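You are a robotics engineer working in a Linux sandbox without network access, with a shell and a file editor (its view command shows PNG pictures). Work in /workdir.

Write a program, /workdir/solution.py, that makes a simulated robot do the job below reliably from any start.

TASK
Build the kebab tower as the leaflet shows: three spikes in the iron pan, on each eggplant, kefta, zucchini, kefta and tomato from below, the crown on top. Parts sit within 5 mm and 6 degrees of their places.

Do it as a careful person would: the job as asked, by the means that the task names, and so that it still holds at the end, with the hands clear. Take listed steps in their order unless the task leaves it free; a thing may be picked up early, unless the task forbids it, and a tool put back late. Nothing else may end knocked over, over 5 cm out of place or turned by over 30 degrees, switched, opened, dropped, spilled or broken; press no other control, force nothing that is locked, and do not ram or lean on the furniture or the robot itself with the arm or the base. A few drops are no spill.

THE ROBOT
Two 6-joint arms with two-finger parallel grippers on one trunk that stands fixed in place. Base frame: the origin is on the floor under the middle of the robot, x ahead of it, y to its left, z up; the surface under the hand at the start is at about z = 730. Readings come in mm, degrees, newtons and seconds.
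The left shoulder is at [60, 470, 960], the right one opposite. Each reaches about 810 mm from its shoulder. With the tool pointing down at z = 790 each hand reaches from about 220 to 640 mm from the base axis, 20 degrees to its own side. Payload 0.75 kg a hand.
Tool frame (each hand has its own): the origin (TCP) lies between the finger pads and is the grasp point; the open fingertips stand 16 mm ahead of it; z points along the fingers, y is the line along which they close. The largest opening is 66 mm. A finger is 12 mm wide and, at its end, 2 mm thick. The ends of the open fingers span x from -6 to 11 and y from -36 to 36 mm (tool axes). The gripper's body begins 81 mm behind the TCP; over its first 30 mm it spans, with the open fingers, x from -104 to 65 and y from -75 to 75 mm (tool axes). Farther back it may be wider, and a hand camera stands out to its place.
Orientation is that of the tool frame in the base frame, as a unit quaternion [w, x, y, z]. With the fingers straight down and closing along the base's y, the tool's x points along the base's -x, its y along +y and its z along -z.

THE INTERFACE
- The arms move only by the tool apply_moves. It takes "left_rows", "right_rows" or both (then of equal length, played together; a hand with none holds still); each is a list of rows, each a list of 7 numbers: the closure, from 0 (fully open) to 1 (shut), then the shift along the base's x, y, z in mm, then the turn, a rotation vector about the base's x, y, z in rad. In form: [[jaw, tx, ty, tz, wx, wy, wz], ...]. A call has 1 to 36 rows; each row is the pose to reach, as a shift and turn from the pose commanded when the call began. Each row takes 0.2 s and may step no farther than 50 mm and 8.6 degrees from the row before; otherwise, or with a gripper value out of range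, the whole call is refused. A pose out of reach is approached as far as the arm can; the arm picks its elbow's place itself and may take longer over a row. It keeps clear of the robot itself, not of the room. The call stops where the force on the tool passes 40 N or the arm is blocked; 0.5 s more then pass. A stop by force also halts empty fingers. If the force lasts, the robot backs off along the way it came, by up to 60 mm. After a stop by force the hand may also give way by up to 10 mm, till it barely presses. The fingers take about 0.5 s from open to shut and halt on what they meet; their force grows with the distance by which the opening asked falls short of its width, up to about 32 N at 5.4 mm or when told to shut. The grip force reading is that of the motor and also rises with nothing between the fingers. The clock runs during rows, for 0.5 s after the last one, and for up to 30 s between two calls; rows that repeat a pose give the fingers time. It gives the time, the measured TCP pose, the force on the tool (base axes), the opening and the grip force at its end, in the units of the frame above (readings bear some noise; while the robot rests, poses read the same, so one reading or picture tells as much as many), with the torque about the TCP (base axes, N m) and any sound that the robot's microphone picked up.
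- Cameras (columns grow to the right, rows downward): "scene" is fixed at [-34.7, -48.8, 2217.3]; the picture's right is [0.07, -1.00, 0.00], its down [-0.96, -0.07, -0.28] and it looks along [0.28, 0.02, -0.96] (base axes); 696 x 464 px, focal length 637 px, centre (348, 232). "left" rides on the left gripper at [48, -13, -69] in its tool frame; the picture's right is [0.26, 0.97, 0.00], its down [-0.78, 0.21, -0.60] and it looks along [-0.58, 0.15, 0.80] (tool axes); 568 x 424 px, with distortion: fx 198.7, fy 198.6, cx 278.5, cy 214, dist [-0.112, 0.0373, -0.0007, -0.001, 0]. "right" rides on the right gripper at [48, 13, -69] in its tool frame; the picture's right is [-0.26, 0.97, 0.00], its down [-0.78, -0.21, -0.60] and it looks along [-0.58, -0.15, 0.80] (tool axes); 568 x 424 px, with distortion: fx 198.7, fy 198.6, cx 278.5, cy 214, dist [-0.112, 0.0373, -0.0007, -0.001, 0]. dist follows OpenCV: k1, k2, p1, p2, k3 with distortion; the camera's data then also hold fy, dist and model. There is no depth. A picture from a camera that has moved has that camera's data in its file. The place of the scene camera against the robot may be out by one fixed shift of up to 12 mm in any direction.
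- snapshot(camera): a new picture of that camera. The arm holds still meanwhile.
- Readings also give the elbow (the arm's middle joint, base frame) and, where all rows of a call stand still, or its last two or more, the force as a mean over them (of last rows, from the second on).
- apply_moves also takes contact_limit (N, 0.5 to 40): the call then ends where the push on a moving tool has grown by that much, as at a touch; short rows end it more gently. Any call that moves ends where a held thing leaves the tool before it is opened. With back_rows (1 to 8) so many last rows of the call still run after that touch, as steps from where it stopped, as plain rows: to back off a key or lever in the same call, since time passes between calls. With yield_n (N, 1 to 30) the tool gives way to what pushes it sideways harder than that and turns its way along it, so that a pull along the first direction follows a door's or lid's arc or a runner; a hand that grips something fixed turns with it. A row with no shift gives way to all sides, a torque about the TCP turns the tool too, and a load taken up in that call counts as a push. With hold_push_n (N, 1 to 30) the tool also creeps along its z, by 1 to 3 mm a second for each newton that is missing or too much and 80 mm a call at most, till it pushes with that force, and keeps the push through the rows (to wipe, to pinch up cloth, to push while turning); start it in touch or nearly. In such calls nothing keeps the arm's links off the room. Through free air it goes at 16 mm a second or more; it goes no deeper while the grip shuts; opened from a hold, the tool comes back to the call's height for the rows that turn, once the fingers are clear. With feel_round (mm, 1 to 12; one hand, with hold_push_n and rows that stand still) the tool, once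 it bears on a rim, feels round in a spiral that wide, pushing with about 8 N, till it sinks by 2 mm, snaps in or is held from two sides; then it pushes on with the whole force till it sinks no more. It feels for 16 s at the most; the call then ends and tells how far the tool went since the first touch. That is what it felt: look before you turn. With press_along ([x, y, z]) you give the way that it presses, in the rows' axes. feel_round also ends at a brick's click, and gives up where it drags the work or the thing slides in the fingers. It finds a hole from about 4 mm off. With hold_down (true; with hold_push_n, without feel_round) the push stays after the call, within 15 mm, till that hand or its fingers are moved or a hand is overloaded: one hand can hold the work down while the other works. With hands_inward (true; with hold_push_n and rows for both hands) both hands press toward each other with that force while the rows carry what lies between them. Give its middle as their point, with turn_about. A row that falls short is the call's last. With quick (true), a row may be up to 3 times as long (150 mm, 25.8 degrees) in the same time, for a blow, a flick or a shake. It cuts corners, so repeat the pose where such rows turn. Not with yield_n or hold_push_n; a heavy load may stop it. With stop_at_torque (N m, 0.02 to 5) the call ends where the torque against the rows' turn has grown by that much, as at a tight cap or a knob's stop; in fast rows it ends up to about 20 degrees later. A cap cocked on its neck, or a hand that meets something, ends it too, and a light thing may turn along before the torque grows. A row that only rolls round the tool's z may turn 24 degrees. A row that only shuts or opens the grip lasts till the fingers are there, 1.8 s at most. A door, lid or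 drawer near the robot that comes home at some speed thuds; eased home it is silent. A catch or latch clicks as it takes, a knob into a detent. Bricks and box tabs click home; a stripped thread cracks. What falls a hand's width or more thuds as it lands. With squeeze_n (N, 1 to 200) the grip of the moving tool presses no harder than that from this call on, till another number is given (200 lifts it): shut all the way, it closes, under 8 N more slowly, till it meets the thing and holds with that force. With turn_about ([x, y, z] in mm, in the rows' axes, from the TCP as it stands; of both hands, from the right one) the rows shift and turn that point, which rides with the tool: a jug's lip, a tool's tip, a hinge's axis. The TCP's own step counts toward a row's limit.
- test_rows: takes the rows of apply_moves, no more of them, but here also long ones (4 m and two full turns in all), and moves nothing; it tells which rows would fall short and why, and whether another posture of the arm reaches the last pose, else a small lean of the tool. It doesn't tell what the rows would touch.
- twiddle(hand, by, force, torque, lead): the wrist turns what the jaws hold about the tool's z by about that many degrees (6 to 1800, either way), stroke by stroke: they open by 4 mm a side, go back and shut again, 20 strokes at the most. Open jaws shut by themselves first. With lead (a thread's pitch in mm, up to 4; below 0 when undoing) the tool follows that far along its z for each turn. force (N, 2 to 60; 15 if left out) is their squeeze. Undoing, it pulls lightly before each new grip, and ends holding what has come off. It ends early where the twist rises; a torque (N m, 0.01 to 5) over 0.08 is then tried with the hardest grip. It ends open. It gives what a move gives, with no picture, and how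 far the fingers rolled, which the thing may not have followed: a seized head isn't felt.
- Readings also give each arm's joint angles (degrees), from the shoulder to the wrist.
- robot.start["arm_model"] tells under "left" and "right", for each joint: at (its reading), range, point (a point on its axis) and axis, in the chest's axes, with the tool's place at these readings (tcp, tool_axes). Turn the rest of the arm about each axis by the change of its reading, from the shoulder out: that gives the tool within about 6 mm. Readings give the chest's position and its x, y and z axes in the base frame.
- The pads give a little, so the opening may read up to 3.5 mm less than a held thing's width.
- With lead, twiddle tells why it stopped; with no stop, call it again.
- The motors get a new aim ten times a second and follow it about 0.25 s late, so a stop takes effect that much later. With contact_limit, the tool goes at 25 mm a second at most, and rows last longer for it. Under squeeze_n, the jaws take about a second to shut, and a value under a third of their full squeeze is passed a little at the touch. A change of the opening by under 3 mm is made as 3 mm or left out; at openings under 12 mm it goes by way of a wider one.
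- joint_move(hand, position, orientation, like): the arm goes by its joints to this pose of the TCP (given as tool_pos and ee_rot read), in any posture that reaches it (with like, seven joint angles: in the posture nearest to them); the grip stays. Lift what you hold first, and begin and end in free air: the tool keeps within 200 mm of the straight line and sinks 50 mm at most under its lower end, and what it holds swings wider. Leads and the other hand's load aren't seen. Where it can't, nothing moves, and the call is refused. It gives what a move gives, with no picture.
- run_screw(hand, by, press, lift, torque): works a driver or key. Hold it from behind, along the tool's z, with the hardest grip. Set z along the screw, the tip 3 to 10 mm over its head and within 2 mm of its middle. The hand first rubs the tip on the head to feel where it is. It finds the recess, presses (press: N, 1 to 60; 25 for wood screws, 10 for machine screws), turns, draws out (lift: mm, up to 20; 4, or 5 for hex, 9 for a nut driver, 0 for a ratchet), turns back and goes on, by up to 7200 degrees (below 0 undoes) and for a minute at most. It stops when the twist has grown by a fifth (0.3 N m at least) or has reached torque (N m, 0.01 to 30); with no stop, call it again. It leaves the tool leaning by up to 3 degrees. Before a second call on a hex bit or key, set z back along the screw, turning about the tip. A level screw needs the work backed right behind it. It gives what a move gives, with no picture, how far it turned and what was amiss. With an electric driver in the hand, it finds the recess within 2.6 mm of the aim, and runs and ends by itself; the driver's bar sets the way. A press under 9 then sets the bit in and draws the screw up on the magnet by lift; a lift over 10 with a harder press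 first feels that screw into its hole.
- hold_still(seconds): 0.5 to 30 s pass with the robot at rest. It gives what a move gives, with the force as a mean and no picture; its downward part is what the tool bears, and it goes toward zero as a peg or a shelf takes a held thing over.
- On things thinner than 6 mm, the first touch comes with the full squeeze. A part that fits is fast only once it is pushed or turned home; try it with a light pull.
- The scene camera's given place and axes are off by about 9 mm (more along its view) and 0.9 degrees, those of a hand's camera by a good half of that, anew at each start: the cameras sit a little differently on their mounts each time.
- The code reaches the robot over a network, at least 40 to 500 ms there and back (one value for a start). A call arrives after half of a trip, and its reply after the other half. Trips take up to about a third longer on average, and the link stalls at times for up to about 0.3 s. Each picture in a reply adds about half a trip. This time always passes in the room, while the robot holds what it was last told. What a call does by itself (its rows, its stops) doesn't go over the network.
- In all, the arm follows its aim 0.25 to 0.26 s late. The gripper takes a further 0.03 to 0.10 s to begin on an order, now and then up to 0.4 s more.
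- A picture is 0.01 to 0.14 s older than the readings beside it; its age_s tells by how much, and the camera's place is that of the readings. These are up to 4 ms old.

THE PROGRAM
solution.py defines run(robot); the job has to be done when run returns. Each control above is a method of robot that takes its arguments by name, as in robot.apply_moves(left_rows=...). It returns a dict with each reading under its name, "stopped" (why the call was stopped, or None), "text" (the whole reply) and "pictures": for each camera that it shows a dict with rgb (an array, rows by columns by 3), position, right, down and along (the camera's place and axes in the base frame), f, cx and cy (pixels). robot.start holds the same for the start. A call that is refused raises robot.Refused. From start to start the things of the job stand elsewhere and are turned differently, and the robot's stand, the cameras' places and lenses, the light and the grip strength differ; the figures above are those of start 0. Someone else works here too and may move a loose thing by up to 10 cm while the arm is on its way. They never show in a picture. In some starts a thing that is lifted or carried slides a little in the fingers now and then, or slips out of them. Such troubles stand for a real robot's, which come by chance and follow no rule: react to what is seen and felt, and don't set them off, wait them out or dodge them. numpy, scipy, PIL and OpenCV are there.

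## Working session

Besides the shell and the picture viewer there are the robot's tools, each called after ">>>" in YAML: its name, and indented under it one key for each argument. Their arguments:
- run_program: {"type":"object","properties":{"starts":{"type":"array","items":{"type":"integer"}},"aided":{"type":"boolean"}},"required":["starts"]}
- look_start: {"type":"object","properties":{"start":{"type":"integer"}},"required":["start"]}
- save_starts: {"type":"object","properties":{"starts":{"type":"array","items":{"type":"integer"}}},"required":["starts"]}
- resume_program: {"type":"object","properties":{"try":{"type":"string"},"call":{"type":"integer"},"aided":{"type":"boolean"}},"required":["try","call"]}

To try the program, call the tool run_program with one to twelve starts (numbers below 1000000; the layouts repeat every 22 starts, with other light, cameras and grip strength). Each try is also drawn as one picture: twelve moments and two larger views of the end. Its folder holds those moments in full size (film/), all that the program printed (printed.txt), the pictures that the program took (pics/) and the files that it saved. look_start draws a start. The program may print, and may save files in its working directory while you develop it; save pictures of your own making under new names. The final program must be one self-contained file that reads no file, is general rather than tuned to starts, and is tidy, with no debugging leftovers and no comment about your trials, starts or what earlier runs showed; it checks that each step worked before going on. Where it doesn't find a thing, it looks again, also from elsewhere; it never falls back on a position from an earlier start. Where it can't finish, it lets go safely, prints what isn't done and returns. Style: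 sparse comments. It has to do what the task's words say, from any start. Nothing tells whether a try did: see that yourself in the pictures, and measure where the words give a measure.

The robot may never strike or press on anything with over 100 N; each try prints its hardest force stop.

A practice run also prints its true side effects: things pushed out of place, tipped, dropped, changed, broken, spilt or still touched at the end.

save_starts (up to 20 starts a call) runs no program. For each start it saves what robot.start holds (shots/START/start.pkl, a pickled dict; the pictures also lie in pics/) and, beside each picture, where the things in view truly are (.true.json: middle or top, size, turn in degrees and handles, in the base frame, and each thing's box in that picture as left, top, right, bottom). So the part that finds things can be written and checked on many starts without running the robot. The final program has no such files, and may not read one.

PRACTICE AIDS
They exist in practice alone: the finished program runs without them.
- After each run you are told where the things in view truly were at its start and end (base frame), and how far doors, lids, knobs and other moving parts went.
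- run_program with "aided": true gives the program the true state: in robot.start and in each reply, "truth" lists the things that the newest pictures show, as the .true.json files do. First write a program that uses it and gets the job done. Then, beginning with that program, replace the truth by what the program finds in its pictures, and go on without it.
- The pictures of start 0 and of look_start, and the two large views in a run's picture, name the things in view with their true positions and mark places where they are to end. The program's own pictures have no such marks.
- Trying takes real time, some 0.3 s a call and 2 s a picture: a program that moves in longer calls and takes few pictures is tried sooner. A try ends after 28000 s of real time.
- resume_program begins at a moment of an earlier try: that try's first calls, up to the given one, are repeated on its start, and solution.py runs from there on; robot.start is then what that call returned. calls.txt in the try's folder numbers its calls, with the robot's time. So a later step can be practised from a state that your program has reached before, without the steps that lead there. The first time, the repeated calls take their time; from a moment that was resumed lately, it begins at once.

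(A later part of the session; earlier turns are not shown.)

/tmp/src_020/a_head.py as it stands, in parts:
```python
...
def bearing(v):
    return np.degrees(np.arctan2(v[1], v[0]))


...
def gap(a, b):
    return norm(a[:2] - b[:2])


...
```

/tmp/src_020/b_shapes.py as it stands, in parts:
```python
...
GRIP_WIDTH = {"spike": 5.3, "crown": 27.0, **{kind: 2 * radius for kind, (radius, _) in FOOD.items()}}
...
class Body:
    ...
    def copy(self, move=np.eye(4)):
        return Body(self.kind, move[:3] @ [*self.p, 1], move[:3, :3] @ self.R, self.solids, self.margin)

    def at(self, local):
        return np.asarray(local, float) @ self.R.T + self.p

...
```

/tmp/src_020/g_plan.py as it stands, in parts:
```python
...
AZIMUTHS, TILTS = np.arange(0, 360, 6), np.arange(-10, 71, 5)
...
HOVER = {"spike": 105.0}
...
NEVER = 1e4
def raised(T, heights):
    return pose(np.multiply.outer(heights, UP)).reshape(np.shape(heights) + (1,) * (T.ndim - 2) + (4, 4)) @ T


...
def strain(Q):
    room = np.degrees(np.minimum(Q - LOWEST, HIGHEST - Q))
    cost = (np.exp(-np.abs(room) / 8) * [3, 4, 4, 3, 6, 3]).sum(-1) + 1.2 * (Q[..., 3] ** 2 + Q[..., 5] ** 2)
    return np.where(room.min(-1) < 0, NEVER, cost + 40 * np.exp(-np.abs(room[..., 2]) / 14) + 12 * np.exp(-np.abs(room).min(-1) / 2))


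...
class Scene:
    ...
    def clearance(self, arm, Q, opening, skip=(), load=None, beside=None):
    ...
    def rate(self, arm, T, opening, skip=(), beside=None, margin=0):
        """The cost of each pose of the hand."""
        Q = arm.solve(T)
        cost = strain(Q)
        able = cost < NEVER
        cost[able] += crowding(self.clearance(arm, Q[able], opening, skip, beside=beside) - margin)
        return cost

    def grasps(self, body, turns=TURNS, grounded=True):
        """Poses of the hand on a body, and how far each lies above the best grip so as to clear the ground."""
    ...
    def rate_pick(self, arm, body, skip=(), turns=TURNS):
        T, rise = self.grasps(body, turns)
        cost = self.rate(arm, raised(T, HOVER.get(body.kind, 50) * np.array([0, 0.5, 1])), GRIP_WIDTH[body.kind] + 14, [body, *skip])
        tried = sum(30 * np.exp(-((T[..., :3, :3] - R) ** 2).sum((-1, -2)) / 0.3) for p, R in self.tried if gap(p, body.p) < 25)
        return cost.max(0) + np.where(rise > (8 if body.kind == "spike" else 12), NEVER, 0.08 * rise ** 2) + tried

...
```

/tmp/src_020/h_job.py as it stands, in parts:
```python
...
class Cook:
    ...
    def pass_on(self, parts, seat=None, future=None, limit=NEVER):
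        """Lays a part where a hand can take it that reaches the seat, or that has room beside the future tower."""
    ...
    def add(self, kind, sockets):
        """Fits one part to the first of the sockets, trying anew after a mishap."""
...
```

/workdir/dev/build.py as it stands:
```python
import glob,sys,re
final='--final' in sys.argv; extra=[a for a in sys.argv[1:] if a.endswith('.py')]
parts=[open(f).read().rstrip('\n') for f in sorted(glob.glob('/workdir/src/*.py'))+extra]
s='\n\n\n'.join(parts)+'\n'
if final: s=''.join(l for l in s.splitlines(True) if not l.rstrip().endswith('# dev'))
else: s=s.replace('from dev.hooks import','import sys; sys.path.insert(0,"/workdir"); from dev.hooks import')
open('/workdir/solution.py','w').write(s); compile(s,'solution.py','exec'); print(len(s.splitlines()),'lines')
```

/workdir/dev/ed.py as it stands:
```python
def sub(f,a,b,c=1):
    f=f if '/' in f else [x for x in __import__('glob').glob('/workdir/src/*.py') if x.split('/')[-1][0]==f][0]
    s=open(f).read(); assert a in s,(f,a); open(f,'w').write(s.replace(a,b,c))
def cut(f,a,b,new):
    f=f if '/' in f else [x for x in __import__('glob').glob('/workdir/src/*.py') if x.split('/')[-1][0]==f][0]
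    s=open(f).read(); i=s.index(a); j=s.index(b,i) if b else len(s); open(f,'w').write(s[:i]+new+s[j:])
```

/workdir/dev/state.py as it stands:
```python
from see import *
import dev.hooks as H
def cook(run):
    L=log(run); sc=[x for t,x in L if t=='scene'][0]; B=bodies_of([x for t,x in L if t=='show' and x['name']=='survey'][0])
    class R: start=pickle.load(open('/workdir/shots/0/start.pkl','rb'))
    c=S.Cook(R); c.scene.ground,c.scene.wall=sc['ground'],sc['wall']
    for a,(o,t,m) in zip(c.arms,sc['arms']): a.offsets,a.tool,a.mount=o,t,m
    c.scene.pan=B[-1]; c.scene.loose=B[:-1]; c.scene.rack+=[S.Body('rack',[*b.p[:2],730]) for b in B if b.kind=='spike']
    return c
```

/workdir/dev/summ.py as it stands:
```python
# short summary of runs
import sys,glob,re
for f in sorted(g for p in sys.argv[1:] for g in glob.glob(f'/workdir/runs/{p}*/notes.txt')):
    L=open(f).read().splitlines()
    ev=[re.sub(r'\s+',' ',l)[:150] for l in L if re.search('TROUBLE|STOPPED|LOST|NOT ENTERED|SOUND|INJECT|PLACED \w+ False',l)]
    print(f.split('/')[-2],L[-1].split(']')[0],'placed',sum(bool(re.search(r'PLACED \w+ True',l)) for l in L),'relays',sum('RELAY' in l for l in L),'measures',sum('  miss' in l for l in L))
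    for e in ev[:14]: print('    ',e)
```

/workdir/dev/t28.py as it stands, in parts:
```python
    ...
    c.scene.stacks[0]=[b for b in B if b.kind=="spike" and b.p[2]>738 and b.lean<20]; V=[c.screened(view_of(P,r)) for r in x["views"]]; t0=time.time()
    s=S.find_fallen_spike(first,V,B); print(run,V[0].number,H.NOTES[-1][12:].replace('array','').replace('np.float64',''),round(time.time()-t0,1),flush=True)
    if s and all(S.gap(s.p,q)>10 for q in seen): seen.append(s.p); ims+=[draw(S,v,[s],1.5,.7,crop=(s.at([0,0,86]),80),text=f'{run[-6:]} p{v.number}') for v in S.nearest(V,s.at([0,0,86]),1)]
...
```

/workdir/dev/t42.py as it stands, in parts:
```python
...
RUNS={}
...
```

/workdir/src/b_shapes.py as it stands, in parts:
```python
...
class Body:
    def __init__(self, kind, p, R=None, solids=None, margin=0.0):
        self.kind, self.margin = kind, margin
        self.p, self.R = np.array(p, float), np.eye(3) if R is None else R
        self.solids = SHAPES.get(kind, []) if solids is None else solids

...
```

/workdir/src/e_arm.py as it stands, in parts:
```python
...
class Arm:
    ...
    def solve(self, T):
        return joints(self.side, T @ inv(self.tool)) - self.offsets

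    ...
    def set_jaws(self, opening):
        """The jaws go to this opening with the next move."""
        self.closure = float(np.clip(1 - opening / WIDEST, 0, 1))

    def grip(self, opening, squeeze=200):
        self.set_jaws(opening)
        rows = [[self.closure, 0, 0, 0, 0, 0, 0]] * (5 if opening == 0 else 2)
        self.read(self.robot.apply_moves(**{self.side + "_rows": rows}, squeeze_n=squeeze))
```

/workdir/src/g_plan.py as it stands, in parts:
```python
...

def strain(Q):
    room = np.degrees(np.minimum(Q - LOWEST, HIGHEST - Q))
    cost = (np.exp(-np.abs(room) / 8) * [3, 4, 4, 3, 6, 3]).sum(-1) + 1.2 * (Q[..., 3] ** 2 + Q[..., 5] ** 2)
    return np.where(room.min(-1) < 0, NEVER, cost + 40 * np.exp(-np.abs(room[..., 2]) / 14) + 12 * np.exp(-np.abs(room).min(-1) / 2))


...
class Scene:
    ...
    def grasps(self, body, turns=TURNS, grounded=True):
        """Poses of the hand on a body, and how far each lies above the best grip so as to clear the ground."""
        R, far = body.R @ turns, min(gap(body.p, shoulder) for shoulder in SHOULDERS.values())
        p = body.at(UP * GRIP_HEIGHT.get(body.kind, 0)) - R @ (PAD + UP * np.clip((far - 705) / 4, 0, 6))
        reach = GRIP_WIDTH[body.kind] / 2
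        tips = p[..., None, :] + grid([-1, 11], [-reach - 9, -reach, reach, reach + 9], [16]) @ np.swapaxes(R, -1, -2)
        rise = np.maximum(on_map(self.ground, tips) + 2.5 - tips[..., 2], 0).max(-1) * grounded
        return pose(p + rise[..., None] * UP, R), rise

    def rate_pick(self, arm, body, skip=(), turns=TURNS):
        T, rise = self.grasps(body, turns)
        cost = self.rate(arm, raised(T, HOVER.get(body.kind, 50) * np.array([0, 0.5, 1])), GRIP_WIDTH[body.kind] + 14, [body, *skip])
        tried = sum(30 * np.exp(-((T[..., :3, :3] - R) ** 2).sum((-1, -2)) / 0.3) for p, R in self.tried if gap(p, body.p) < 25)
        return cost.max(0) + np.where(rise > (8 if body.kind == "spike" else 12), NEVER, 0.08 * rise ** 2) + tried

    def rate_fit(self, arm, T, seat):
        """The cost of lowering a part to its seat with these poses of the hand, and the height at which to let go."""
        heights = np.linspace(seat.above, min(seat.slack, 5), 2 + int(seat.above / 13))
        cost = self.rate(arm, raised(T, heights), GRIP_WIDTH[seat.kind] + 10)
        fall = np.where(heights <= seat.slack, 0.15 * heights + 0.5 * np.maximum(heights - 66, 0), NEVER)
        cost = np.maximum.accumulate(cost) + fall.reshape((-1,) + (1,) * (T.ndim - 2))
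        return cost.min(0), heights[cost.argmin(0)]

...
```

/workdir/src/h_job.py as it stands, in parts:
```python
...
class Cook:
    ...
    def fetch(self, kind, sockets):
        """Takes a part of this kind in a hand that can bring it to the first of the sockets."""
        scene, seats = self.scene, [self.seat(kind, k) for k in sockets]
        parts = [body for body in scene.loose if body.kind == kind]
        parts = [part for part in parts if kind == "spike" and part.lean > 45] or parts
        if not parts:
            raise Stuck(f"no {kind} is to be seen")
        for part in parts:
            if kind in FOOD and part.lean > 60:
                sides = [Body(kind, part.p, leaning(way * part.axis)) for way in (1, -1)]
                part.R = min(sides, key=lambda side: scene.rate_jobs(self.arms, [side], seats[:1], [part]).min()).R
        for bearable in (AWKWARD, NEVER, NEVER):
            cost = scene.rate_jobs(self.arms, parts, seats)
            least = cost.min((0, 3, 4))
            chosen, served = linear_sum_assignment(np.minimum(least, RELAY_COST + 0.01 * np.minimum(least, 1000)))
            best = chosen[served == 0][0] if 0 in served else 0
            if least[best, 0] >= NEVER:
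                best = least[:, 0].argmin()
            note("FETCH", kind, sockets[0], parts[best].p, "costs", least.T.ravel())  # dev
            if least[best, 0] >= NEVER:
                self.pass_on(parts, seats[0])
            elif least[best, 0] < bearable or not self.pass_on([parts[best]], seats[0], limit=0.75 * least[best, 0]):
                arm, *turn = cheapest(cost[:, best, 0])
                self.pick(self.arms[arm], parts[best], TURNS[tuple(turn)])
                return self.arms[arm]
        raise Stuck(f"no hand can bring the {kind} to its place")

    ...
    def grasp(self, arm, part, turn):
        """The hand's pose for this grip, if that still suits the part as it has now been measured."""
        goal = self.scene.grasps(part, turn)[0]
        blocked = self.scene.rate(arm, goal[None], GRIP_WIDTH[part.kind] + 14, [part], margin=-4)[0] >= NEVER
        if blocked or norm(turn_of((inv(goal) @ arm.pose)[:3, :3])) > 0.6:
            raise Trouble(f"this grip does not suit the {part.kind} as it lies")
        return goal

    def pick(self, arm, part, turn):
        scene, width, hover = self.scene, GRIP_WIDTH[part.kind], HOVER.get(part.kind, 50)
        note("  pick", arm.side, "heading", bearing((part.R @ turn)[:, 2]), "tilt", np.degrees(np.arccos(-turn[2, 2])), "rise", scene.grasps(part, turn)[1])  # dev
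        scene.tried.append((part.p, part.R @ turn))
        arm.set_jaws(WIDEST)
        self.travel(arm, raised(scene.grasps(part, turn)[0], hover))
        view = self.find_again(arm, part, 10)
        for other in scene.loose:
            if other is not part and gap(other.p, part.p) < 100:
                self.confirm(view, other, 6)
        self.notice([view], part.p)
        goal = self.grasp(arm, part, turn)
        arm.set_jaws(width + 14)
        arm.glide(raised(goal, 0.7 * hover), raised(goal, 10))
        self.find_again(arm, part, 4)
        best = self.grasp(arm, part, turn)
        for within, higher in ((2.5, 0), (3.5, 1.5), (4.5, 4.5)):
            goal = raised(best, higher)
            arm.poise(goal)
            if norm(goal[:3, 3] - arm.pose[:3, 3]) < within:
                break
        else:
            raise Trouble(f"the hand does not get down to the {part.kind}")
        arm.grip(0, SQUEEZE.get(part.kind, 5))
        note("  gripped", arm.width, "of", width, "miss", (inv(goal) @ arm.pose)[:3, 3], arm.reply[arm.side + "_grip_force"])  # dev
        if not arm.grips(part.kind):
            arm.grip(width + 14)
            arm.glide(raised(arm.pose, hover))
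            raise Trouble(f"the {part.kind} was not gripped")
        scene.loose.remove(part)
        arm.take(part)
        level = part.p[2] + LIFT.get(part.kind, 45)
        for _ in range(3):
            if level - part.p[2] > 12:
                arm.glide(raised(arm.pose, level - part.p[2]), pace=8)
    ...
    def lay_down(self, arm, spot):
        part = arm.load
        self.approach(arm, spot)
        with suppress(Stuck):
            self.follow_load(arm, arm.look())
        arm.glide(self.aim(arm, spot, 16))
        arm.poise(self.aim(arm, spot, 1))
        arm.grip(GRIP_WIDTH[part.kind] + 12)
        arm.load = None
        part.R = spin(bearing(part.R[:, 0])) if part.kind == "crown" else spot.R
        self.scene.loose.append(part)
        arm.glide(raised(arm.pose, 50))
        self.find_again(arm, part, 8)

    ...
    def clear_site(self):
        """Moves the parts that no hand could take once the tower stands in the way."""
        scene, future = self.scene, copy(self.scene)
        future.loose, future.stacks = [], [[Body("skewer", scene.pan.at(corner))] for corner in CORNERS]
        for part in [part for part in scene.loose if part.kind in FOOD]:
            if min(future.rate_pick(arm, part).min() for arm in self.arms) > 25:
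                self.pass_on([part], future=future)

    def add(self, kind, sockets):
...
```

```bash
cd /workdir/dev && cat > t48.py <<'E'
# best clearance of a pick for each part, without and with the tower
from t42 import *
from copy import copy
def best(sc,arms,b,spare=14,show=False):
    out=[]
    for a in arms:
        T,rise=sc.grasps(b); Q=a.solve(S.raised(T,S.HOVER.get(b.kind,50)*np.array([0,.5,1]))); st=S.strain(Q).max(0); ok=(st<S.NEVER)&(rise<=12)
        if ok.any():
            cl=np.full(st.shape,-99.); cl[ok]=sc.clearance(a,Q[:,ok],S.GRIP_WIDTH[b.kind]+spare,[b]).min(0)
            k=np.unravel_index((np.minimum(cl,8)-st/40).argmax(),cl.shape); out.append((round(cl[k],1),round(st[k]),a.side[0],round(S.bearing(T[k][:3,2])),int(S.TILTS[k[1]]),round(rise[k],1)))
    return max(out,default=None)
if __name__=='__main__':
  done=set()
  for s,run in sorted(RUNS.items(),key=lambda x:x[1],reverse=True):
    if s%22 in done: continue
    done.add(s%22); c=cook(run); sc=c.scene; fu=copy(sc); fu.loose=[]; fu.stacks=[[S.Body('skewer',sc.pan.at(k))] for k in S.CORNERS]
    for b in sc.loose:
        x,y=best(sc,c.arms,b),best(fu,c.arms,b)
        if x is None or y is None or x[0]<6 or y[0]<6 or x[1]>30: print(s%22,b.kind,b.p.round(),'pan gap',round(S.gap(b.p,sc.pan.p)-96-S.GRIP_WIDTH[b.kind]/2),'now',x,'tower',y,'| narrow',best(sc,c.arms,b,6),flush=True)
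E
python3 t48.py | sed 's/np.float64//g'
```

```text
5 tomato [588.  98. 744.] pan gap -1 now ((0.1), 26, 'l', -87, 30, (0.0)) tower ((0.1), 26, 'l', -87, 30, (0.0)) | narrow ((1.6), 26, 'l', -87, 30, (0.0))
14 kefta [ 691. -245.  743.] pan gap 163 now ((5.8), 14, 'r', 59, 45, (1.1)) tower ((9.0), 5, 'r', 19, 35, (1.0)) | narrow ((5.8), 14, 'r', 59, 45, (1.1))
11 kefta [ 631. -118.  742.] pan gap 100 now ((-1.0), 18, 'r', -6, 40, (2.0)) tower ((8.3), 5, 'r', 43, 40, (2.5)) | narrow ((1.3), 24, 'r', -12, 50, (2.0))
11 kefta [ 676. -290.  741.] pan gap 241 now ((-0.6), 16, 'r', 45, 20, (2.6)) tower ((8.6), 3, 'r', 11, 35, (3.6)) | narrow ((-0.6), 16, 'r', 45, 20, (2.6))
4 kefta [ 638. -186.  743.] pan gap 122 now ((5.4), 21, 'r', 80, 35, (2.7)) tower ((12.7), 3, 'r', 24, 30, (1.1)) | narrow ((5.4), 21, 'r', 80, 35, (2.7))
10 kefta [ 739. -222.  743.] pan gap 236 now ((3.8), 22, 'r', 36, 55, (0.0)) tower ((13.4), 17, 'r', 12, 50, (0.0)) | narrow ((3.8), 22, 'r', 36, 55, (0.0))
6 zucchini [628. -79. 740.] pan gap 32 now ((10.3), 12, 'r', 36, 35, (4.0)) tower ((-5.2), 15, 'r', 66, 55, (4.3)) | narrow ((8.7), 7, 'r', 36, 40, (4.2))
19 kefta [ 623. -113.  742.] pan gap 27 now ((8.7), 5, 'r', 17, 35, (2.1)) tower ((3.3), 9, 'r', 64, 40, (2.8)) | narrow ((9.6), 5, 'r', 17, 35, (2.1))
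16 tomato [338. 332. 748.] pan gap 254 now ((4.3), 25, 'l', -60, 70, (8.8)) tower ((4.3), 25, 'l', -60, 70, (8.8)) | narrow ((4.3), 25, 'l', -60, 70, (8.8))
15 eggplant [678.  96. 740.] pan gap 80 now ((5.1), 23, 'l', -30, 45, (0.4)) tower ((10.7), 23, 'l', -30, 45, (0.4)) | narrow ((5.6), 23, 'l', -30, 45, (0.4))
```

```bash
cd /workdir/dev && grep -n "+ 14\|+ 12\|+ 10" ../src/*.py | cut -c1-170; python3 - <<'E'
from ed import *
sub('b','''        self.kind, self.margin = kind, margin
''','''        self.kind, self.margin, self.hemmed = kind, margin, False
''')
sub('g','''def strain(Q):''','''def opening_for(body):
    return GRIP_WIDTH[body.kind] + (8 if body.hemmed else 14)


def strain(Q):''')
sub('g','np.clip((far - 705) / 4, 0, 6)','np.clip((far - 705) / 4, 4 * body.hemmed, 6)')
cut('g','''        cost = self.rate(arm, raised(T, HOVER''','        tried = sum','''        T, lifts = T, HOVER.get(body.kind, 50) * np.array([0, 0.5, 1])
        cost = self.rate(arm, raised(T, lifts), opening_for(body), [body, *skip], margin=-3 * body.hemmed) + 20 * body.hemmed
''')
sub('g','''        T, rise = self.grasps(body, turns)
        T, lifts = T, HOVER''','''        (T, rise), lifts = self.grasps(body, turns), HOVER''')
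sub('g','''    def rate_fit(self''','''    def mark_hemmed(self, arms, body):
        """A body that no ordinary grip can take is taken shallowly, with narrower jaws and less room to spare."""
        body.hemmed = False
        body.hemmed = all(self.rate_pick(arm, body).min() >= NEVER for arm in arms)

    def rate_fit(self''')
sub('h','''seats[:1], [part]).min()).R
''','''seats[:1], [part]).min()).R
            scene.mark_hemmed(self.arms, part)
''')
sub('h','''        blocked = self.scene.rate(arm, goal[None], GRIP_WIDTH[part.kind] + 14, [part], margin=-4)[0] >= NEVER''','''        blocked = self.scene.rate(arm, goal[None], opening_for(part), [part], margin=-4 - 2 * part.hemmed)[0] >= NEVER''')
sub('h','''        scene, width, hover = self.scene, GRIP_WIDTH[part.kind], HOVER.get(part.kind, 50)
''','''        scene, opening, hover = self.scene, opening_for(part), HOVER.get(part.kind, 50)
''')
sub('h','arm.set_jaws(width + 14)','arm.set_jaws(opening)')
sub('h','arm.grip(width + 14)','arm.grip(opening)')
sub('h','"of", width,','"of", GRIP_WIDTH[part.kind], "hemmed" * part.hemmed,')
sub('h','''        arm.load = None
        part.R = spin''','''        arm.load, part.hemmed = None, False
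        part.R = spin''')
sub('h','''> 25:
                self.pass_on([part], future=future)''','''> 25:
                scene.mark_hemmed(self.arms, part)
                self.pass_on([part], future=future)''')
E
cat mock.py | head -70
```

```text
../src/d_find.py:289:    behind = (x > max(pan.p[0] + 100, 630)) & (np.abs(y - pan.p[1]) < 330)
../src/g_plan.py:35:    return np.where(room.min(-1) < 0, NEVER, cost + 40 * np.exp(-np.abs(room[..., 2]) / 14) + 12 * np.exp(-np.abs(room).min(-1) / 2))
../src/g_plan.py:65:        room = np.minimum(X[..., 2] - on_map(self.ground, X) + 12 * (r < 7), on_map(self.wall, X))
../src/g_plan.py:96:        cost = self.rate(arm, raised(T, HOVER.get(body.kind, 50) * np.array([0, 0.5, 1])), GRIP_WIDTH[body.kind] + 14, [body, *skip])
../src/g_plan.py:103:        cost = self.rate(arm, raised(T, heights), GRIP_WIDTH[seat.kind] + 10)
../src/h_job.py:231:        blocked = self.scene.rate(arm, goal[None], GRIP_WIDTH[part.kind] + 14, [part], margin=-4)[0] >= NEVER
../src/h_job.py:248:        arm.set_jaws(width + 14)
../src/h_job.py:262:            arm.grip(width + 14)
../src/h_job.py:311:        arm.grip(GRIP_WIDTH[part.kind] + 12)
../src/h_job.py:367:        path = arm.solve(raised(self.aim(arm, seat, 0), np.linspace(seat.above + 10, lowest, 3)))
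../src/h_job.py:398:            arm.grip(GRIP_WIDTH[load.kind] + 10)
../src/h_job.py:432:                arm.grip(GRIP_WIDTH[arm.load.kind] + 10)
# planner dry run on true layouts with an ideal arm and no vision
from util import *
import dev.hooks as H, traceback
S=load(); KN={'egg':'eggplant','zuc':'zucchini','kef':'kefta','sma':'tomato','ste':'spike'}
class Fake:
    Refused=KeyError
    def __init__(s,st):
        s.start=st; s.T={}; s.w={'left':66,'right':66}; s.rows=0; s.hold={}
        for h in s.w:
            w,x,y,z=st[h+'_ee_rot']; s.T[h]=S.pose(st[h+'_tool_pos'],S.Rotation.from_quat([x,y,z,w]).as_matrix())
    def reply(s):
        r={'stopped':None,'text':''}
        for h,T in s.T.items():
            x,y,z,w=S.Rotation.from_matrix(T[:3,:3]).as_quat(); r.update({h+'_ee_rot':[w,x,y,z],h+'_tool_pos':T[:3,3],h+'_grip_width':s.w[h],h+'_joint angles':[0]*7,h+'_force':0,h+'_grip_force':0})
        return r
    def apply_moves(s,**k):
        for h in s.w:
            if h+'_rows' in k:
                R=np.array(k[h+'_rows']); assert len(R)<=36; s.rows+=len(R)
                d=np.diff(np.vstack([np.zeros(7),R]),axis=0); assert S.norm(d[:,1:4],axis=1).max()<46,('step',d)
                M=S.rot(np.vstack([np.zeros(3),R[:,4:]])); a=np.degrees(S.norm(S.turn_of(M[1:]@M[:-1].transpose(0,2,1)),axis=1)).max(); assert a<8,a
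                s.T[h]=S.pose(s.T[h][:3,3]+R[-1,1:4],M[-1]@s.T[h][:3,:3]); s.w[h]=66*(1-R[-1,0]) if R[-1,0]<1 else s.next
        return s.reply()
    def joint_move(s,**k): return s.reply()
S.Arm.give=lambda s,q:(q*0,q*0)
Q3=[]
class C(S.Cook):
    def confirm(s,v,b,r): s.arms[0].robot.next=S.GRIP_WIDTH[b.kind]-1; return True
    def follow_load(s,a,v): pass
    def notice(s,*a): pass
    def recover(s,*a): raise KeyError([n for n in H.NOTES if 'TROUBLE' in n])
    def seated(s,v,kind,k): t=s.seat(kind,k); s.scene.stacks[k].append(S.Body(kind,t.p,t.R)); return True
    def measure(s,a,k):
        s.side_pose=None; Q3.append(np.degrees(a.q[2])); seat=s.seat(a.load.kind,k); return seat,(a.load.p-seat.p)@seat.R
class V: screens=[]
S.Arm.look=lambda s:V(); S.refine=lambda *a,**k:0; S.support=lambda *a:0; S.show=lambda *a:0
for s in map(int,sys.argv[1:]):
    H.NOTES.clear(); Q3.clear(); r=Fake(pickle.load(open(f'/workdir/shots/{s}/start.pkl','rb'))); c=C(r); sc=c.scene; t0=time.time()
    for t in truth(s):
        p=np.array(t['centre'],float); k=KN.get(t['name'][:3])
        if t['name'][:3]=='iro': sc.pan=S.Body('pan',[*p[:2],730],S.spin(t['yaw']-30))
        elif k=='spike' and t['size'][2]==172: sc.loose.append(S.Body(k,[*p[:2],734])); sc.rack.append(S.Body('rack',[*p[:2],730]))
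        elif k in S.FOOD: sc.loose.append(S.Body(k,[*p[:2],730+S.FOOD[k][1]]))
    sp=[b for b in sc.loose if b.kind=='spike']
    if len(sp)==2: sc.loose.append(S.Body('spike',sp[1].p+(sp[1].p-sp[0].p)*(1 if S.gap(sp[0].p,sp[1].p)<70 else -.5)))
    sc.loose.append(S.Body('crown',[650,-450,730],S.spin(17*s)))
    rng=np.random.default_rng(s)
    for k,n in (('eggplant',3),('zucchini',3),('tomato',3),('kefta',6)):
        while sum(b.kind==k for b in sc.loose)<n:
            p=np.array([rng.uniform(280,640),rng.uniform(100,420),730+S.FOOD[k][1]])
            if all(b.distance(p)>50 for b in sc.bodies): sc.loose.append(S.Body(k,p))
    c.prepare=lambda:[c.travel(a,S.rest_pose(a)) for a in c.arms]
    try: S.print=lambda *a:0; c.build(); res='ok'
    except S.Trouble as e: res=str(e)
    except KeyError as e: res=str(e); pickle.dump(([(b.kind,b.pose) for b in sc.loose],),open(f'/tmp/mock{s}.pkl','wb'))
    except Exception: res=traceback.format_exc()
    hs=[int(float(n.split('height ')[1].split()[0])) for n in H.NOTES if 'approach' in n]
    print(s,res,'relays',sum('RELAY' in n for n in H.NOTES),'rows',r.rows,'t',int(time.time()-t0),[h for h in hs if h>66],'q3',np.sort(Q3[::2])[:6].round(),flush=True)
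    open(f'/tmp/mock{s}.txt','w').write('\n'.join(H.NOTES))
```

```bash
cd /workdir && sed -i "s/re.search('TROUBLE/re.search(r'TROUBLE/" dev/summ.py && python3 dev/build.py && cd dev && timeout 500 python3 mock.py 5
```

```text
1689 lines
5 ok relays 0 rows 2709 t 30 [77] q3 [36. 38. 43. 47. 47. 50.]
```

>>> run_program:
  starts: [27,2205,2203,2241,2224,2237,2274,2246,2271,2216]

```text
start 27: the program ran to its end; ended at 961 s after 483 calls; force stops 0; side effects: none; picture: runs/026_start27/film.png
truly, at the start (base frame, mm): iron drip pan middle [539.0, -3.0, 745.0], turned -86.0 degrees; steel spike middle [486.0, -172.0, 820.0], turned -88.0 degrees; steel spike middle [488.0, -227.0, 820.0], turned -88.0 degrees; steel spike middle [491.0, -282.0, 820.0], turned -88.0 degrees; eggplant round middle [301.0, 282.0, 741.0], turned -29.0 degrees; eggplant round middle [313.0, 74.0, 741.0], turned 109.0 degrees; eggplant round middle [603.0, 438.0, 741.0], turned -39.0 degrees; kefta patty middle [283.0, -138.0, 747.0], turned -37.0 degrees; kefta patty middle [282.0, -262.0, 750.0], turned -141.0 degrees; kefta patty middle [279.0, -335.0, 750.0], turned -152.0 degrees; zucchini round middle [389.0, 354.0, 748.0], turned 72.0 degrees; zucchini round middle [508.0, 333.0, 748.0], turned -41.0 degrees; zucchini round middle [269.0, -13.0, 740.0], turned 83.0 degrees; kefta patty middle [337.0, -30.0, 742.0], turned 171.0 degrees; kefta patty middle [384.0, -319.0, 750.0], turned -74.0 degrees; kefta patty middle [646.0, -316.0, 742.0], turned 159.0 degrees
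truly, at the end (base frame, mm): iron drip pan middle [539.0, -3.0, 745.0], turned -86.0 degrees; eggplant round middle [588.0, 0.0, 781.0], turned -161.0 degrees; eggplant round middle [518.0, -48.0, 781.0], turned 96.0 degrees; eggplant round middle [512.0, 38.0, 781.0], turned -122.0 degrees; kefta patty middle [517.0, -49.0, 804.0], turned -88.0 degrees; kefta patty middle [518.0, -49.0, 848.0], turned 105.0 degrees; kefta patty middle [589.0, 1.0, 848.0], turned 111.0 degrees; zucchini round middle [589.0, 0.0, 826.0], turned -77.0 degrees; zucchini round middle [511.0, 38.0, 826.0], turned -124.0 degrees; zucchini round middle [517.0, -47.0, 826.0], turned 4.0 degrees; kefta patty middle [512.0, 38.0, 804.0], turned 172.0 degrees; kefta patty middle [512.0, 40.0, 848.0], turned -177.0 degrees; kefta patty middle [589.0, 1.0, 804.0], turned -123.0 degrees; small tomato middle [589.0, 0.0, 875.0], turned 42.0 degrees; small tomato middle [517.0, -48.0, 875.0], turned -64.0 degrees; small tomato middle [510.0, 38.0, 875.0], turned -58.0 degrees
The tower is built.

start 2205: the program ran to its end; ended at 1114 s after 488 calls; force stops 0; side effects: none; picture: runs/026_start2205/film.png
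truly, at the start (base frame, mm): iron drip pan middle [539.0, -3.0, 745.0], turned -86.0 degrees; steel spike middle [486.0, -172.0, 820.0], turned -88.0 degrees; steel spike middle [488.0, -227.0, 820.0], turned -88.0 degrees; steel spike middle [491.0, -282.0, 820.0], turned -88.0 degrees; eggplant round middle [301.0, 282.0, 741.0], turned -29.0 degrees; eggplant round middle [313.0, 74.0, 741.0], turned 109.0 degrees; eggplant round middle [603.0, 438.0, 741.0], turned -39.0 degrees; kefta patty middle [283.0, -138.0, 747.0], turned -37.0 degrees; kefta patty middle [282.0, -262.0, 750.0], turned -141.0 degrees; kefta patty middle [279.0, -335.0, 750.0], turned -152.0 degrees; zucchini round middle [389.0, 354.0, 748.0], turned 72.0 degrees; zucchini round middle [508.0, 333.0, 748.0], turned -41.0 degrees; zucchini round middle [269.0, -13.0, 740.0], turned 83.0 degrees; kefta patty middle [337.0, -30.0, 742.0], turned 171.0 degrees; kefta patty middle [384.0, -319.0, 750.0], turned -74.0 degrees; kefta patty middle [646.0, -316.0, 742.0], turned 159.0 degrees
truly, at the end (base frame, mm): iron drip pan middle [539.0, -3.0, 745.0], turned -86.0 degrees; steel spike middle [511.0, 39.0, 826.0], turned -4.0 degrees; eggplant round middle [588.0, 1.0, 781.0], turned -158.0 degrees; eggplant round middle [517.0, -49.0, 781.0], turned 96.0 degrees; eggplant round middle [511.0, 39.0, 781.0], turned -122.0 degrees; kefta patty middle [588.0, 1.0, 804.0], turned -98.0 degrees; kefta patty middle [510.0, 38.0, 848.0], turned -20.0 degrees; kefta patty middle [516.0, -47.0, 848.0], turned 99.0 degrees; zucchini round middle [588.0, 0.0, 826.0], turned -67.0 degrees; zucchini round middle [512.0, 38.0, 826.0], turned -130.0 degrees; zucchini round middle [516.0, -48.0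, 826.0], turned 4.0 degrees; kefta patty middle [512.0, 38.0, 804.0], turned 170.0 degrees; kefta patty middle [588.0, 0.0, 848.0], turned -154.0 degrees; kefta patty middle [516.0, -48.0, 804.0], turned 159.0 degrees; small tomato middle [516.0, -47.0, 875.0], turned -92.0 degrees; small tomato middle [510.0, 38.0, 875.0], turned 112.0 degrees
Trying again, since this grip does not suit the tomato as it lies.
Trying again, since this grip does not suit the tomato as it lies.
The tower is built.

start 2203: the program ran to its end; ended at 1293 s after 609 calls; force stops 0; side effects: none; picture: runs/026_start2203/film.png
truly, at the start (base frame, mm): iron drip pan middle [553.0, 5.0, 745.0], turned -94.0 degrees; steel spike middle [588.0, -142.0, 820.0], turned -79.0 degrees; steel spike middle [598.0, -196.0, 820.0], turned -79.0 degrees; steel spike middle [608.0, -250.0, 820.0], turned -79.0 degrees; eggplant round middle [358.0, 58.0, 741.0], turned 112.0 degrees; eggplant round middle [506.0, 318.0, 749.0], turned 161.0 degrees; eggplant round middle [317.0, 312.0, 741.0], turned 75.0 degrees; kefta patty middle [340.0, -28.0, 742.0], turned 96.0 degrees; kefta patty middle [417.0, -451.0, 742.0], turned 141.0 degrees; kefta patty middle [347.0, -257.0, 748.0], turned -52.0 degrees; zucchini round middle [666.0, 147.0, 740.0], turned -180.0 degrees; zucchini round middle [614.0, 434.0, 740.0], turned -17.0 degrees; zucchini round middle [459.0, 151.0, 748.0], turned -57.0 degrees; kefta patty middle [479.0, -324.0, 750.0], turned -4.0 degrees; kefta patty middle [348.0, -102.0, 742.0], turned -144.0 degrees; kefta patty middle [544.0, -418.0, 742.0], turned 121.0 degrees
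truly, at the end (base frame, mm): iron drip pan middle [552.0, 5.0, 745.0], turned -94.0 degrees; eggplant round middle [525.0, -37.0, 781.0], turned 82.0 degrees; eggplant round middle [530.0, 49.0, 781.0], turned 65.0 degrees; eggplant round middle [602.0, 2.0, 781.0], turned -72.0 degrees; kefta patty middle [525.0, -36.0, 804.0], turned 30.0 degrees; kefta patty middle [531.0, 49.0, 848.0], turned 53.0 degrees; kefta patty middle [525.0, -36.0, 848.0], turned 156.0 degrees; zucchini round middle [524.0, -38.0, 826.0], turned 170.0 degrees; zucchini round middle [530.0, 50.0, 826.0], turned -100.0 degrees; zucchini round middle [601.0, 1.0, 826.0], turned -10.0 degrees; kefta patty middle [603.0, 1.0, 848.0], turned -65.0 degrees; kefta patty middle [531.0, 50.0, 804.0], turned -107.0 degrees; kefta patty middle [602.0, 1.0, 804.0], turned 121.0 degrees; small tomato middle [530.0, 49.0, 875.0], turned -33.0 degrees; small tomato middle [602.0, 1.0, 875.0], turned -129.0 degrees; small tomato middle [523.0, -37.0, 875.0], turned -17.0 degrees
Trying again, since this grip does not suit the kefta as it lies.
Trying again, since the left arm does not reach so far.
Trying again, since the crown is not where it was.
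Trying again, since no crown is to be seen.
The tower is built.

start 2241: the program ran to its end; ended at 1250 s after 576 calls; force stops 0; side effects: none; picture: runs/026_start2241/film.png
truly, at the start (base frame, mm): iron drip pan middle [480.0, -90.0, 745.0], turned -90.0 degrees; steel spike middle [605.0, -279.0, 820.0], turned -99.0 degrees; steel spike middle [596.0, -333.0, 820.0], turned -99.0 degrees; steel spike middle [588.0, -388.0, 820.0], turned -99.0 degrees; eggplant round middle [290.0, 151.0, 745.0], turned -142.0 degrees; eggplant round middle [624.0, 239.0, 741.0], turned 160.0 degrees; eggplant round middle [323.0, 75.0, 749.0], turned -8.0 degrees; kefta patty middle [449.0, -226.0, 750.0], turned -2.0 degrees; kefta patty middle [623.0, -118.0, 742.0], turned -100.0 degrees; kefta patty middle [451.0, -295.0, 750.0], turned -156.0 degrees; zucchini round middle [320.0, -47.0, 740.0], turned 24.0 degrees; zucchini round middle [497.0, 55.0, 748.0], turned -156.0 degrees; zucchini round middle [604.0, 104.0, 740.0], turned 90.0 degrees; kefta patty middle [340.0, -547.0, 742.0], turned -100.0 degrees; kefta patty middle [276.0, -346.0, 742.0], turned -33.0 degrees; kefta patty middle [443.0, -543.0, 742.0], turned -16.0 degrees
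truly, at the end (base frame, mm): iron drip pan middle [480.0, -90.0, 745.0], turned -90.0 degrees; eggplant round middle [529.0, -90.0, 781.0], turned -136.0 degrees; eggplant round middle [455.0, -46.0, 781.0], turned 154.0 degrees; eggplant round middle [455.0, -133.0, 781.0], turned -38.0 degrees; kefta patty middle [530.0, -89.0, 804.0], turned -18.0 degrees; kefta patty middle [455.0, -46.0, 804.0], turned -28.0 degrees; kefta patty middle [455.0, -134.0, 804.0], turned 142.0 degrees; zucchini round middle [455.0, -133.0, 826.0], turned 35.0 degrees; zucchini round middle [531.0, -90.0, 826.0], turned -119.0 degrees; zucchini round middle [455.0, -47.0, 826.0], turned 72.0 degrees; kefta patty middle [530.0, -90.0, 848.0], turned 97.0 degrees; kefta patty middle [455.0, -48.0, 848.0], turned -117.0 degrees; kefta patty middle [455.0, -134.0, 848.0], turned 116.0 degrees; small tomato middle [455.0, -46.0, 875.0], turned 142.0 degrees; small tomato middle [454.0, -133.0, 875.0], turned 165.0 degrees; small tomato middle [530.0, -89.0, 875.0], turned -89.0 degrees
Trying again, since the left arm does not reach so far.
Trying again, since the right arm stopped short (stopped in row 5 (right hand): the held thing left the tool; the commanded pose is now the measured one).
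The tower is built.

start 2224: the program ran to its end; ended at 970 s after 448 calls; force stops 0; side effects: none; picture: runs/026_start2224/film.png
truly, at the start (base frame, mm): iron drip pan middle [480.0, 10.0, 745.0], turned -90.0 degrees; steel spike middle [567.0, -148.0, 820.0], turned -98.0 degrees; steel spike middle [560.0, -203.0, 820.0], turned -98.0 degrees; steel spike middle [552.0, -257.0, 820.0], turned -98.0 degrees; eggplant round middle [420.0, 223.0, 749.0], turned -175.0 degrees; eggplant round middle [326.0, 174.0, 741.0], turned 4.0 degrees; eggplant round middle [330.0, -21.0, 741.0], turned 43.0 degrees; kefta patty middle [327.0, 71.0, 742.0], turned 97.0 degrees; kefta patty middle [297.0, -273.0, 748.0], turned 151.0 degrees; kefta patty middle [396.0, -384.0, 746.0], turned -4.0 degrees; zucchini round middle [635.0, 97.0, 740.0], turned -110.0 degrees; zucchini round middle [497.0, 269.0, 748.0], turned 28.0 degrees; zucchini round middle [473.0, 439.0, 740.0], turned 76.0 degrees; kefta patty middle [267.0, -184.0, 742.0], turned 80.0 degrees; kefta patty middle [481.0, -370.0, 747.0], turned -95.0 degrees; kefta patty middle [483.0, -271.0, 747.0], turned 155.0 degrees
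truly, at the end (base frame, mm): iron drip pan middle [480.0, 10.0, 745.0], turned -90.0 degrees; steel spike middle [455.0, 53.0, 826.0], turned -30.0 degrees; eggplant round middle [531.0, 10.0, 781.0], turned 36.0 degrees; eggplant round middle [455.0, 53.0, 781.0], turned 92.0 degrees; eggplant round middle [455.0, -32.0, 781.0], turned 73.0 degrees; kefta patty middle [455.0, 53.0, 804.0], turned 164.0 degrees; kefta patty middle [456.0, 54.0, 848.0], turned 45.0 degrees; kefta patty middle [531.0, 10.0, 848.0], turned 152.0 degrees; zucchini round middle [455.0, -33.0, 826.0], turned -67.0 degrees; zucchini round middle [456.0, 54.0, 826.0], turned 45.0 degrees; zucchini round middle [530.0, 10.0, 826.0], turned -69.0 degrees; kefta patty middle [455.0, -34.0, 848.0], turned -28.0 degrees; kefta patty middle [455.0, -32.0, 804.0], turned -15.0 degrees; kefta patty middle [530.0, 11.0, 804.0], turned -144.0 degrees; small tomato middle [455.0, 53.0, 875.0], turned 8.0 degrees; small tomato middle [529.0, 10.0, 875.0], turned -101.0 degrees
The tower is built.

start 2237: the program ran to its end; ended at 931 s after 467 calls; force stops 0; side effects: none; picture: runs/026_start2237/film.png
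truly, at the start (base frame, mm): iron drip pan middle [530.0, -40.0, 745.0], turned -90.0 degrees; steel spike middle [635.0, -196.0, 820.0], turned -100.0 degrees; steel spike middle [626.0, -250.0, 820.0], turned -100.0 degrees; steel spike middle [617.0, -304.0, 820.0], turned -100.0 degrees; eggplant round middle [693.0, 395.0, 741.0], turned -44.0 degrees; eggplant round middle [322.0, 176.0, 741.0], turned -138.0 degrees; eggplant round middle [676.0, 95.0, 741.0], turned 175.0 degrees; kefta patty middle [377.0, -263.0, 750.0], turned 36.0 degrees; kefta patty middle [506.0, -282.0, 750.0], turned 76.0 degrees; kefta patty middle [397.0, -366.0, 750.0], turned 81.0 degrees; zucchini round middle [560.0, 243.0, 748.0], turned 163.0 degrees; zucchini round middle [682.0, 170.0, 740.0], turned 160.0 degrees; zucchini round middle [423.0, 97.0, 748.0], turned 152.0 degrees; kefta patty middle [327.0, -163.0, 742.0], turned 134.0 degrees; kefta patty middle [491.0, -479.0, 742.0], turned 2.0 degrees; kefta patty middle [382.0, -490.0, 742.0], turned -12.0 degrees
truly, at the end (base frame, mm): iron drip pan middle [530.0, -40.0, 745.0], turned -90.0 degrees; steel spike middle [505.0, 3.0, 826.0], turned -46.0 degrees; eggplant round middle [505.0, 4.0, 781.0], turned -140.0 degrees; eggplant round middle [504.0, -84.0, 781.0], turned 163.0 degrees; eggplant round middle [579.0, -40.0, 781.0], turned -102.0 degrees; kefta patty middle [505.0, -83.0, 848.0], turned -42.0 degrees; kefta patty middle [505.0, -84.0, 804.0], turned 141.0 degrees; kefta patty middle [504.0, 4.0, 848.0], turned -159.0 degrees; zucchini round middle [579.0, -39.0, 826.0], turned -160.0 degrees; zucchini round middle [506.0, 3.0, 826.0], turned 144.0 degrees; zucchini round middle [504.0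, -82.0, 826.0], turned 135.0 degrees; kefta patty middle [505.0, 3.0, 804.0], turned 151.0 degrees; kefta patty middle [580.0, -41.0, 804.0], turned 145.0 degrees; kefta patty middle [579.0, -41.0, 848.0], turned 163.0 degrees; small tomato middle [579.0, -40.0, 875.0], turned -158.0 degrees; small tomato middle [505.0, 4.0, 875.0], turned 120.0 degrees
The tower is built.

start 2274: the program ran to its end; ended at 991 s after 461 calls; force stops 0; side effects: none; picture: runs/026_start2274/film.png
truly, at the start (base frame, mm): iron drip pan middle [471.0, -37.0, 745.0], turned -84.0 degrees; steel spike middle [518.0, -188.0, 820.0], turned -96.0 degrees; steel spike middle [512.0, -243.0, 820.0], turned -96.0 degrees; steel spike middle [506.0, -297.0, 820.0], turned -96.0 degrees; eggplant round middle [321.0, 265.0, 749.0], turned -62.0 degrees; eggplant round middle [655.0, 297.0, 741.0], turned 120.0 degrees; eggplant round middle [313.0, 7.0, 741.0], turned 43.0 degrees; kefta patty middle [275.0, -378.0, 747.0], turned 135.0 degrees; kefta patty middle [292.0, -166.0, 747.0], turned -106.0 degrees; kefta patty middle [437.0, -394.0, 750.0], turned -12.0 degrees; zucchini round middle [517.0, 393.0, 740.0], turned -130.0 degrees; zucchini round middle [445.0, 311.0, 748.0], turned -1.0 degrees; zucchini round middle [275.0, -72.0, 740.0], turned -142.0 degrees; kefta patty middle [587.0, -363.0, 742.0], turned -176.0 degrees; kefta patty middle [390.0, -196.0, 750.0], turned -79.0 degrees; kefta patty middle [721.0, -442.0, 742.0], turned 136.0 degrees
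truly, at the end (base frame, mm): iron drip pan middle [471.0, -37.0, 745.0], turned -84.0 degrees; eggplant round middle [521.0, -32.0, 781.0], turned -8.0 degrees; eggplant round middle [441.0, 3.0, 781.0], turned 83.0 degrees; eggplant round middle [452.0, -82.0, 781.0], turned 49.0 degrees; kefta patty middle [452.0, -83.0, 848.0], turned 4.0 degrees; kefta patty middle [520.0, -32.0, 804.0], turned -140.0 degrees; kefta patty middle [442.0, 4.0, 848.0], turned -84.0 degrees; zucchini round middle [442.0, 3.0, 826.0], turned 145.0 degrees; zucchini round middle [521.0, -31.0, 826.0], turned 52.0 degrees; zucchini round middle [452.0, -81.0, 826.0], turned 146.0 degrees; kefta patty middle [451.0, -83.0, 804.0], turned -170.0 degrees; kefta patty middle [521.0, -30.0, 848.0], turned -127.0 degrees; kefta patty middle [441.0, 3.0, 804.0], turned 143.0 degrees; small tomato middle [442.0, 5.0, 875.0], turned -158.0 degrees; small tomato middle [452.0, -83.0, 875.0], turned 59.0 degrees; small tomato middle [520.0, -30.0, 875.0], turned 51.0 degrees
The tower is built.

start 2246: the program ran to its end; ended at 1058 s after 466 calls; force stops 0; side effects: none; picture: runs/026_start2246/film.png
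truly, at the start (base frame, mm): iron drip pan middle [480.0, 10.0, 745.0], turned -90.0 degrees; steel spike middle [567.0, -148.0, 820.0], turned -98.0 degrees; steel spike middle [560.0, -202.0, 820.0], turned -98.0 degrees; steel spike middle [553.0, -257.0, 820.0], turned -98.0 degrees; eggplant round middle [420.0, 223.0, 749.0], turned -175.0 degrees; eggplant round middle [326.0, 174.0, 741.0], turned 4.0 degrees; eggplant round middle [330.0, -21.0, 741.0], turned 43.0 degrees; kefta patty middle [327.0, 71.0, 742.0], turned 97.0 degrees; kefta patty middle [297.0, -273.0, 748.0], turned 151.0 degrees; kefta patty middle [396.0, -384.0, 746.0], turned -4.0 degrees; zucchini round middle [635.0, 98.0, 740.0], turned -109.0 degrees; zucchini round middle [497.0, 269.0, 748.0], turned 28.0 degrees; zucchini round middle [473.0, 440.0, 740.0], turned 77.0 degrees; kefta patty middle [267.0, -184.0, 742.0], turned 81.0 degrees; kefta patty middle [484.0, -271.0, 747.0], turned 155.0 degrees; small tomato middle [287.0, 429.0, 745.0], turned 158.0 degrees
truly, at the end (base frame, mm): iron drip pan middle [480.0, 10.0, 745.0], turned -90.0 degrees; steel spike middle [455.0, 53.0, 826.0], turned -30.0 degrees; eggplant round middle [454.0, 53.0, 781.0], turned 88.0 degrees; eggplant round middle [454.0, -33.0, 781.0], turned -4.0 degrees; kefta patty middle [455.0, 53.0, 804.0], turned 163.0 degrees; kefta patty middle [530.0, 9.0, 848.0], turned 32.0 degrees; kefta patty middle [455.0, -33.0, 848.0], turned 140.0 degrees; zucchini round middle [456.0, -32.0, 826.0], turned -67.0 degrees; zucchini round middle [456.0, 53.0, 826.0], turned 45.0 degrees; kefta patty middle [454.0, 54.0, 848.0], turned -10.0 degrees; kefta patty middle [455.0, -33.0, 804.0], turned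 -16.0 degrees; small tomato middle [455.0, -34.0, 875.0], turned 1.0 degrees; small tomato middle [529.0, 10.0, 875.0], turned -84.0 degrees; small tomato middle [455.0, 54.0, 875.0], turned 29.0 degrees; spike crown middle [493.0, 9.0, 918.0], turned -89.0 degrees; vegetable board middle [425.0, 307.0, 734.0], turned -113.0 degrees
The tower is built.

start 2271: the program ran to its end; ended at 916 s after 476 calls; force stops 0; side effects: none; picture: runs/026_start2271/film.png
truly, at the start (base frame, mm): iron drip pan middle [539.0, -3.0, 745.0], turned -86.0 degrees; steel spike middle [486.0, -172.0, 820.0], turned -88.0 degrees; steel spike middle [488.0, -227.0, 820.0], turned -88.0 degrees; steel spike middle [491.0, -282.0, 820.0], turned -88.0 degrees; eggplant round middle [301.0, 282.0, 741.0], turned -29.0 degrees; eggplant round middle [313.0, 74.0, 741.0], turned 109.0 degrees; eggplant round middle [603.0, 438.0, 741.0], turned -39.0 degrees; kefta patty middle [283.0, -138.0, 747.0], turned -37.0 degrees; kefta patty middle [282.0, -262.0, 750.0], turned -141.0 degrees; kefta patty middle [279.0, -335.0, 750.0], turned -152.0 degrees; zucchini round middle [389.0, 354.0, 748.0], turned 72.0 degrees; zucchini round middle [508.0, 333.0, 748.0], turned -41.0 degrees; zucchini round middle [269.0, -13.0, 740.0], turned 83.0 degrees; kefta patty middle [337.0, -30.0, 742.0], turned 171.0 degrees; kefta patty middle [384.0, -319.0, 750.0], turned -74.0 degrees; kefta patty middle [646.0, -316.0, 742.0], turned 159.0 degrees
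truly, at the end (base frame, mm): iron drip pan middle [539.0, -3.0, 745.0], turned -86.0 degrees; eggplant round middle [590.0, 1.0, 781.0], turned -160.0 degrees; eggplant round middle [518.0, -48.0, 781.0], turned 97.0 degrees; eggplant round middle [511.0, 39.0, 781.0], turned -122.0 degrees; kefta patty middle [512.0, 38.0, 804.0], turned 28.0 degrees; kefta patty middle [516.0, -48.0, 848.0], turned 105.0 degrees; kefta patty middle [589.0, 0.0, 848.0], turned 124.0 degrees; zucchini round middle [589.0, 0.0, 826.0], turned -72.0 degrees; zucchini round middle [510.0, 38.0, 826.0], turned -10.0 degrees; zucchini round middle [517.0, -49.0, 826.0], turned 4.0 degrees; kefta patty middle [589.0, 1.0, 804.0], turned -123.0 degrees; kefta patty middle [510.0, 38.0, 848.0], turned -172.0 degrees; kefta patty middle [516.0, -48.0, 804.0], turned 165.0 degrees; small tomato middle [589.0, 0.0, 875.0], turned 47.0 degrees; small tomato middle [511.0, 39.0, 875.0], turned 83.0 degrees; small tomato middle [517.0, -48.0, 875.0], turned -65.0 degrees
The tower is built.

start 2216: the program ran to its end; ended at 956 s after 440 calls; force stops 0; side effects: none; picture: runs/026_start2216/film.png
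truly, at the start (base frame, mm): iron drip pan middle [405.0, -28.0, 745.0], turned -176.0 degrees; steel spike middle [575.0, -134.0, 820.0], turned -83.0 degrees; steel spike middle [582.0, -188.0, 820.0], turned -83.0 degrees; steel spike middle [589.0, -243.0, 820.0], turned -83.0 degrees; eggplant round middle [353.0, 126.0, 747.0], turned 138.0 degrees; eggplant round middle [474.0, 158.0, 749.0], turned -4.0 degrees; eggplant round middle [561.0, 315.0, 749.0], turned 51.0 degrees; kefta patty middle [577.0, -334.0, 742.0], turned -89.0 degrees; kefta patty middle [351.0, -495.0, 742.0], turned -155.0 degrees; kefta patty middle [395.0, -372.0, 750.0], turned 85.0 degrees; zucchini round middle [364.0, 247.0, 748.0], turned -74.0 degrees; zucchini round middle [675.0, 181.0, 740.0], turned -170.0 degrees; zucchini round middle [499.0, 392.0, 740.0], turned 121.0 degrees; kefta patty middle [426.0, -288.0, 750.0], turned 91.0 degrees; kefta patty middle [695.0, -269.0, 742.0], turned -167.0 degrees; kefta patty middle [332.0, -172.0, 746.0], turned 38.0 degrees
truly, at the end (base frame, mm): iron drip pan middle [405.0, -28.0, 745.0], turned -176.0 degrees; steel spike middle [447.0, 0.0, 826.0], turned -34.0 degrees; steel spike middle [360.0, -6.0, 826.0], turned -22.0 degrees; steel spike middle [409.0, -78.0, 826.0], turned -49.0 degrees; eggplant round middle [409.0, -78.0, 781.0], turned 135.0 degrees; eggplant round middle [447.0, 0.0, 781.0], turned -95.0 degrees; eggplant round middle [361.0, -5.0, 781.0], turned -8.0 degrees; kefta patty middle [360.0, -7.0, 804.0], turned -101.0 degrees; kefta patty middle [447.0, 0.0, 848.0], turned 133.0 degrees; kefta patty middle [361.0, -5.0, 848.0], turned 21.0 degrees; zucchini round middle [447.0, 1.0,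 826.0], turned 148.0 degrees; zucchini round middle [410.0, -78.0, 826.0], turned 179.0 degrees; zucchini round middle [361.0, -6.0, 826.0], turned 24.0 degrees; kefta patty middle [408.0, -78.0, 848.0], turned 33.0 degrees; kefta patty middle [409.0, -78.0, 804.0], turned -111.0 degrees; kefta patty middle [447.0, 0.0, 804.0], turned 24.0 degrees
The tower is built.
```

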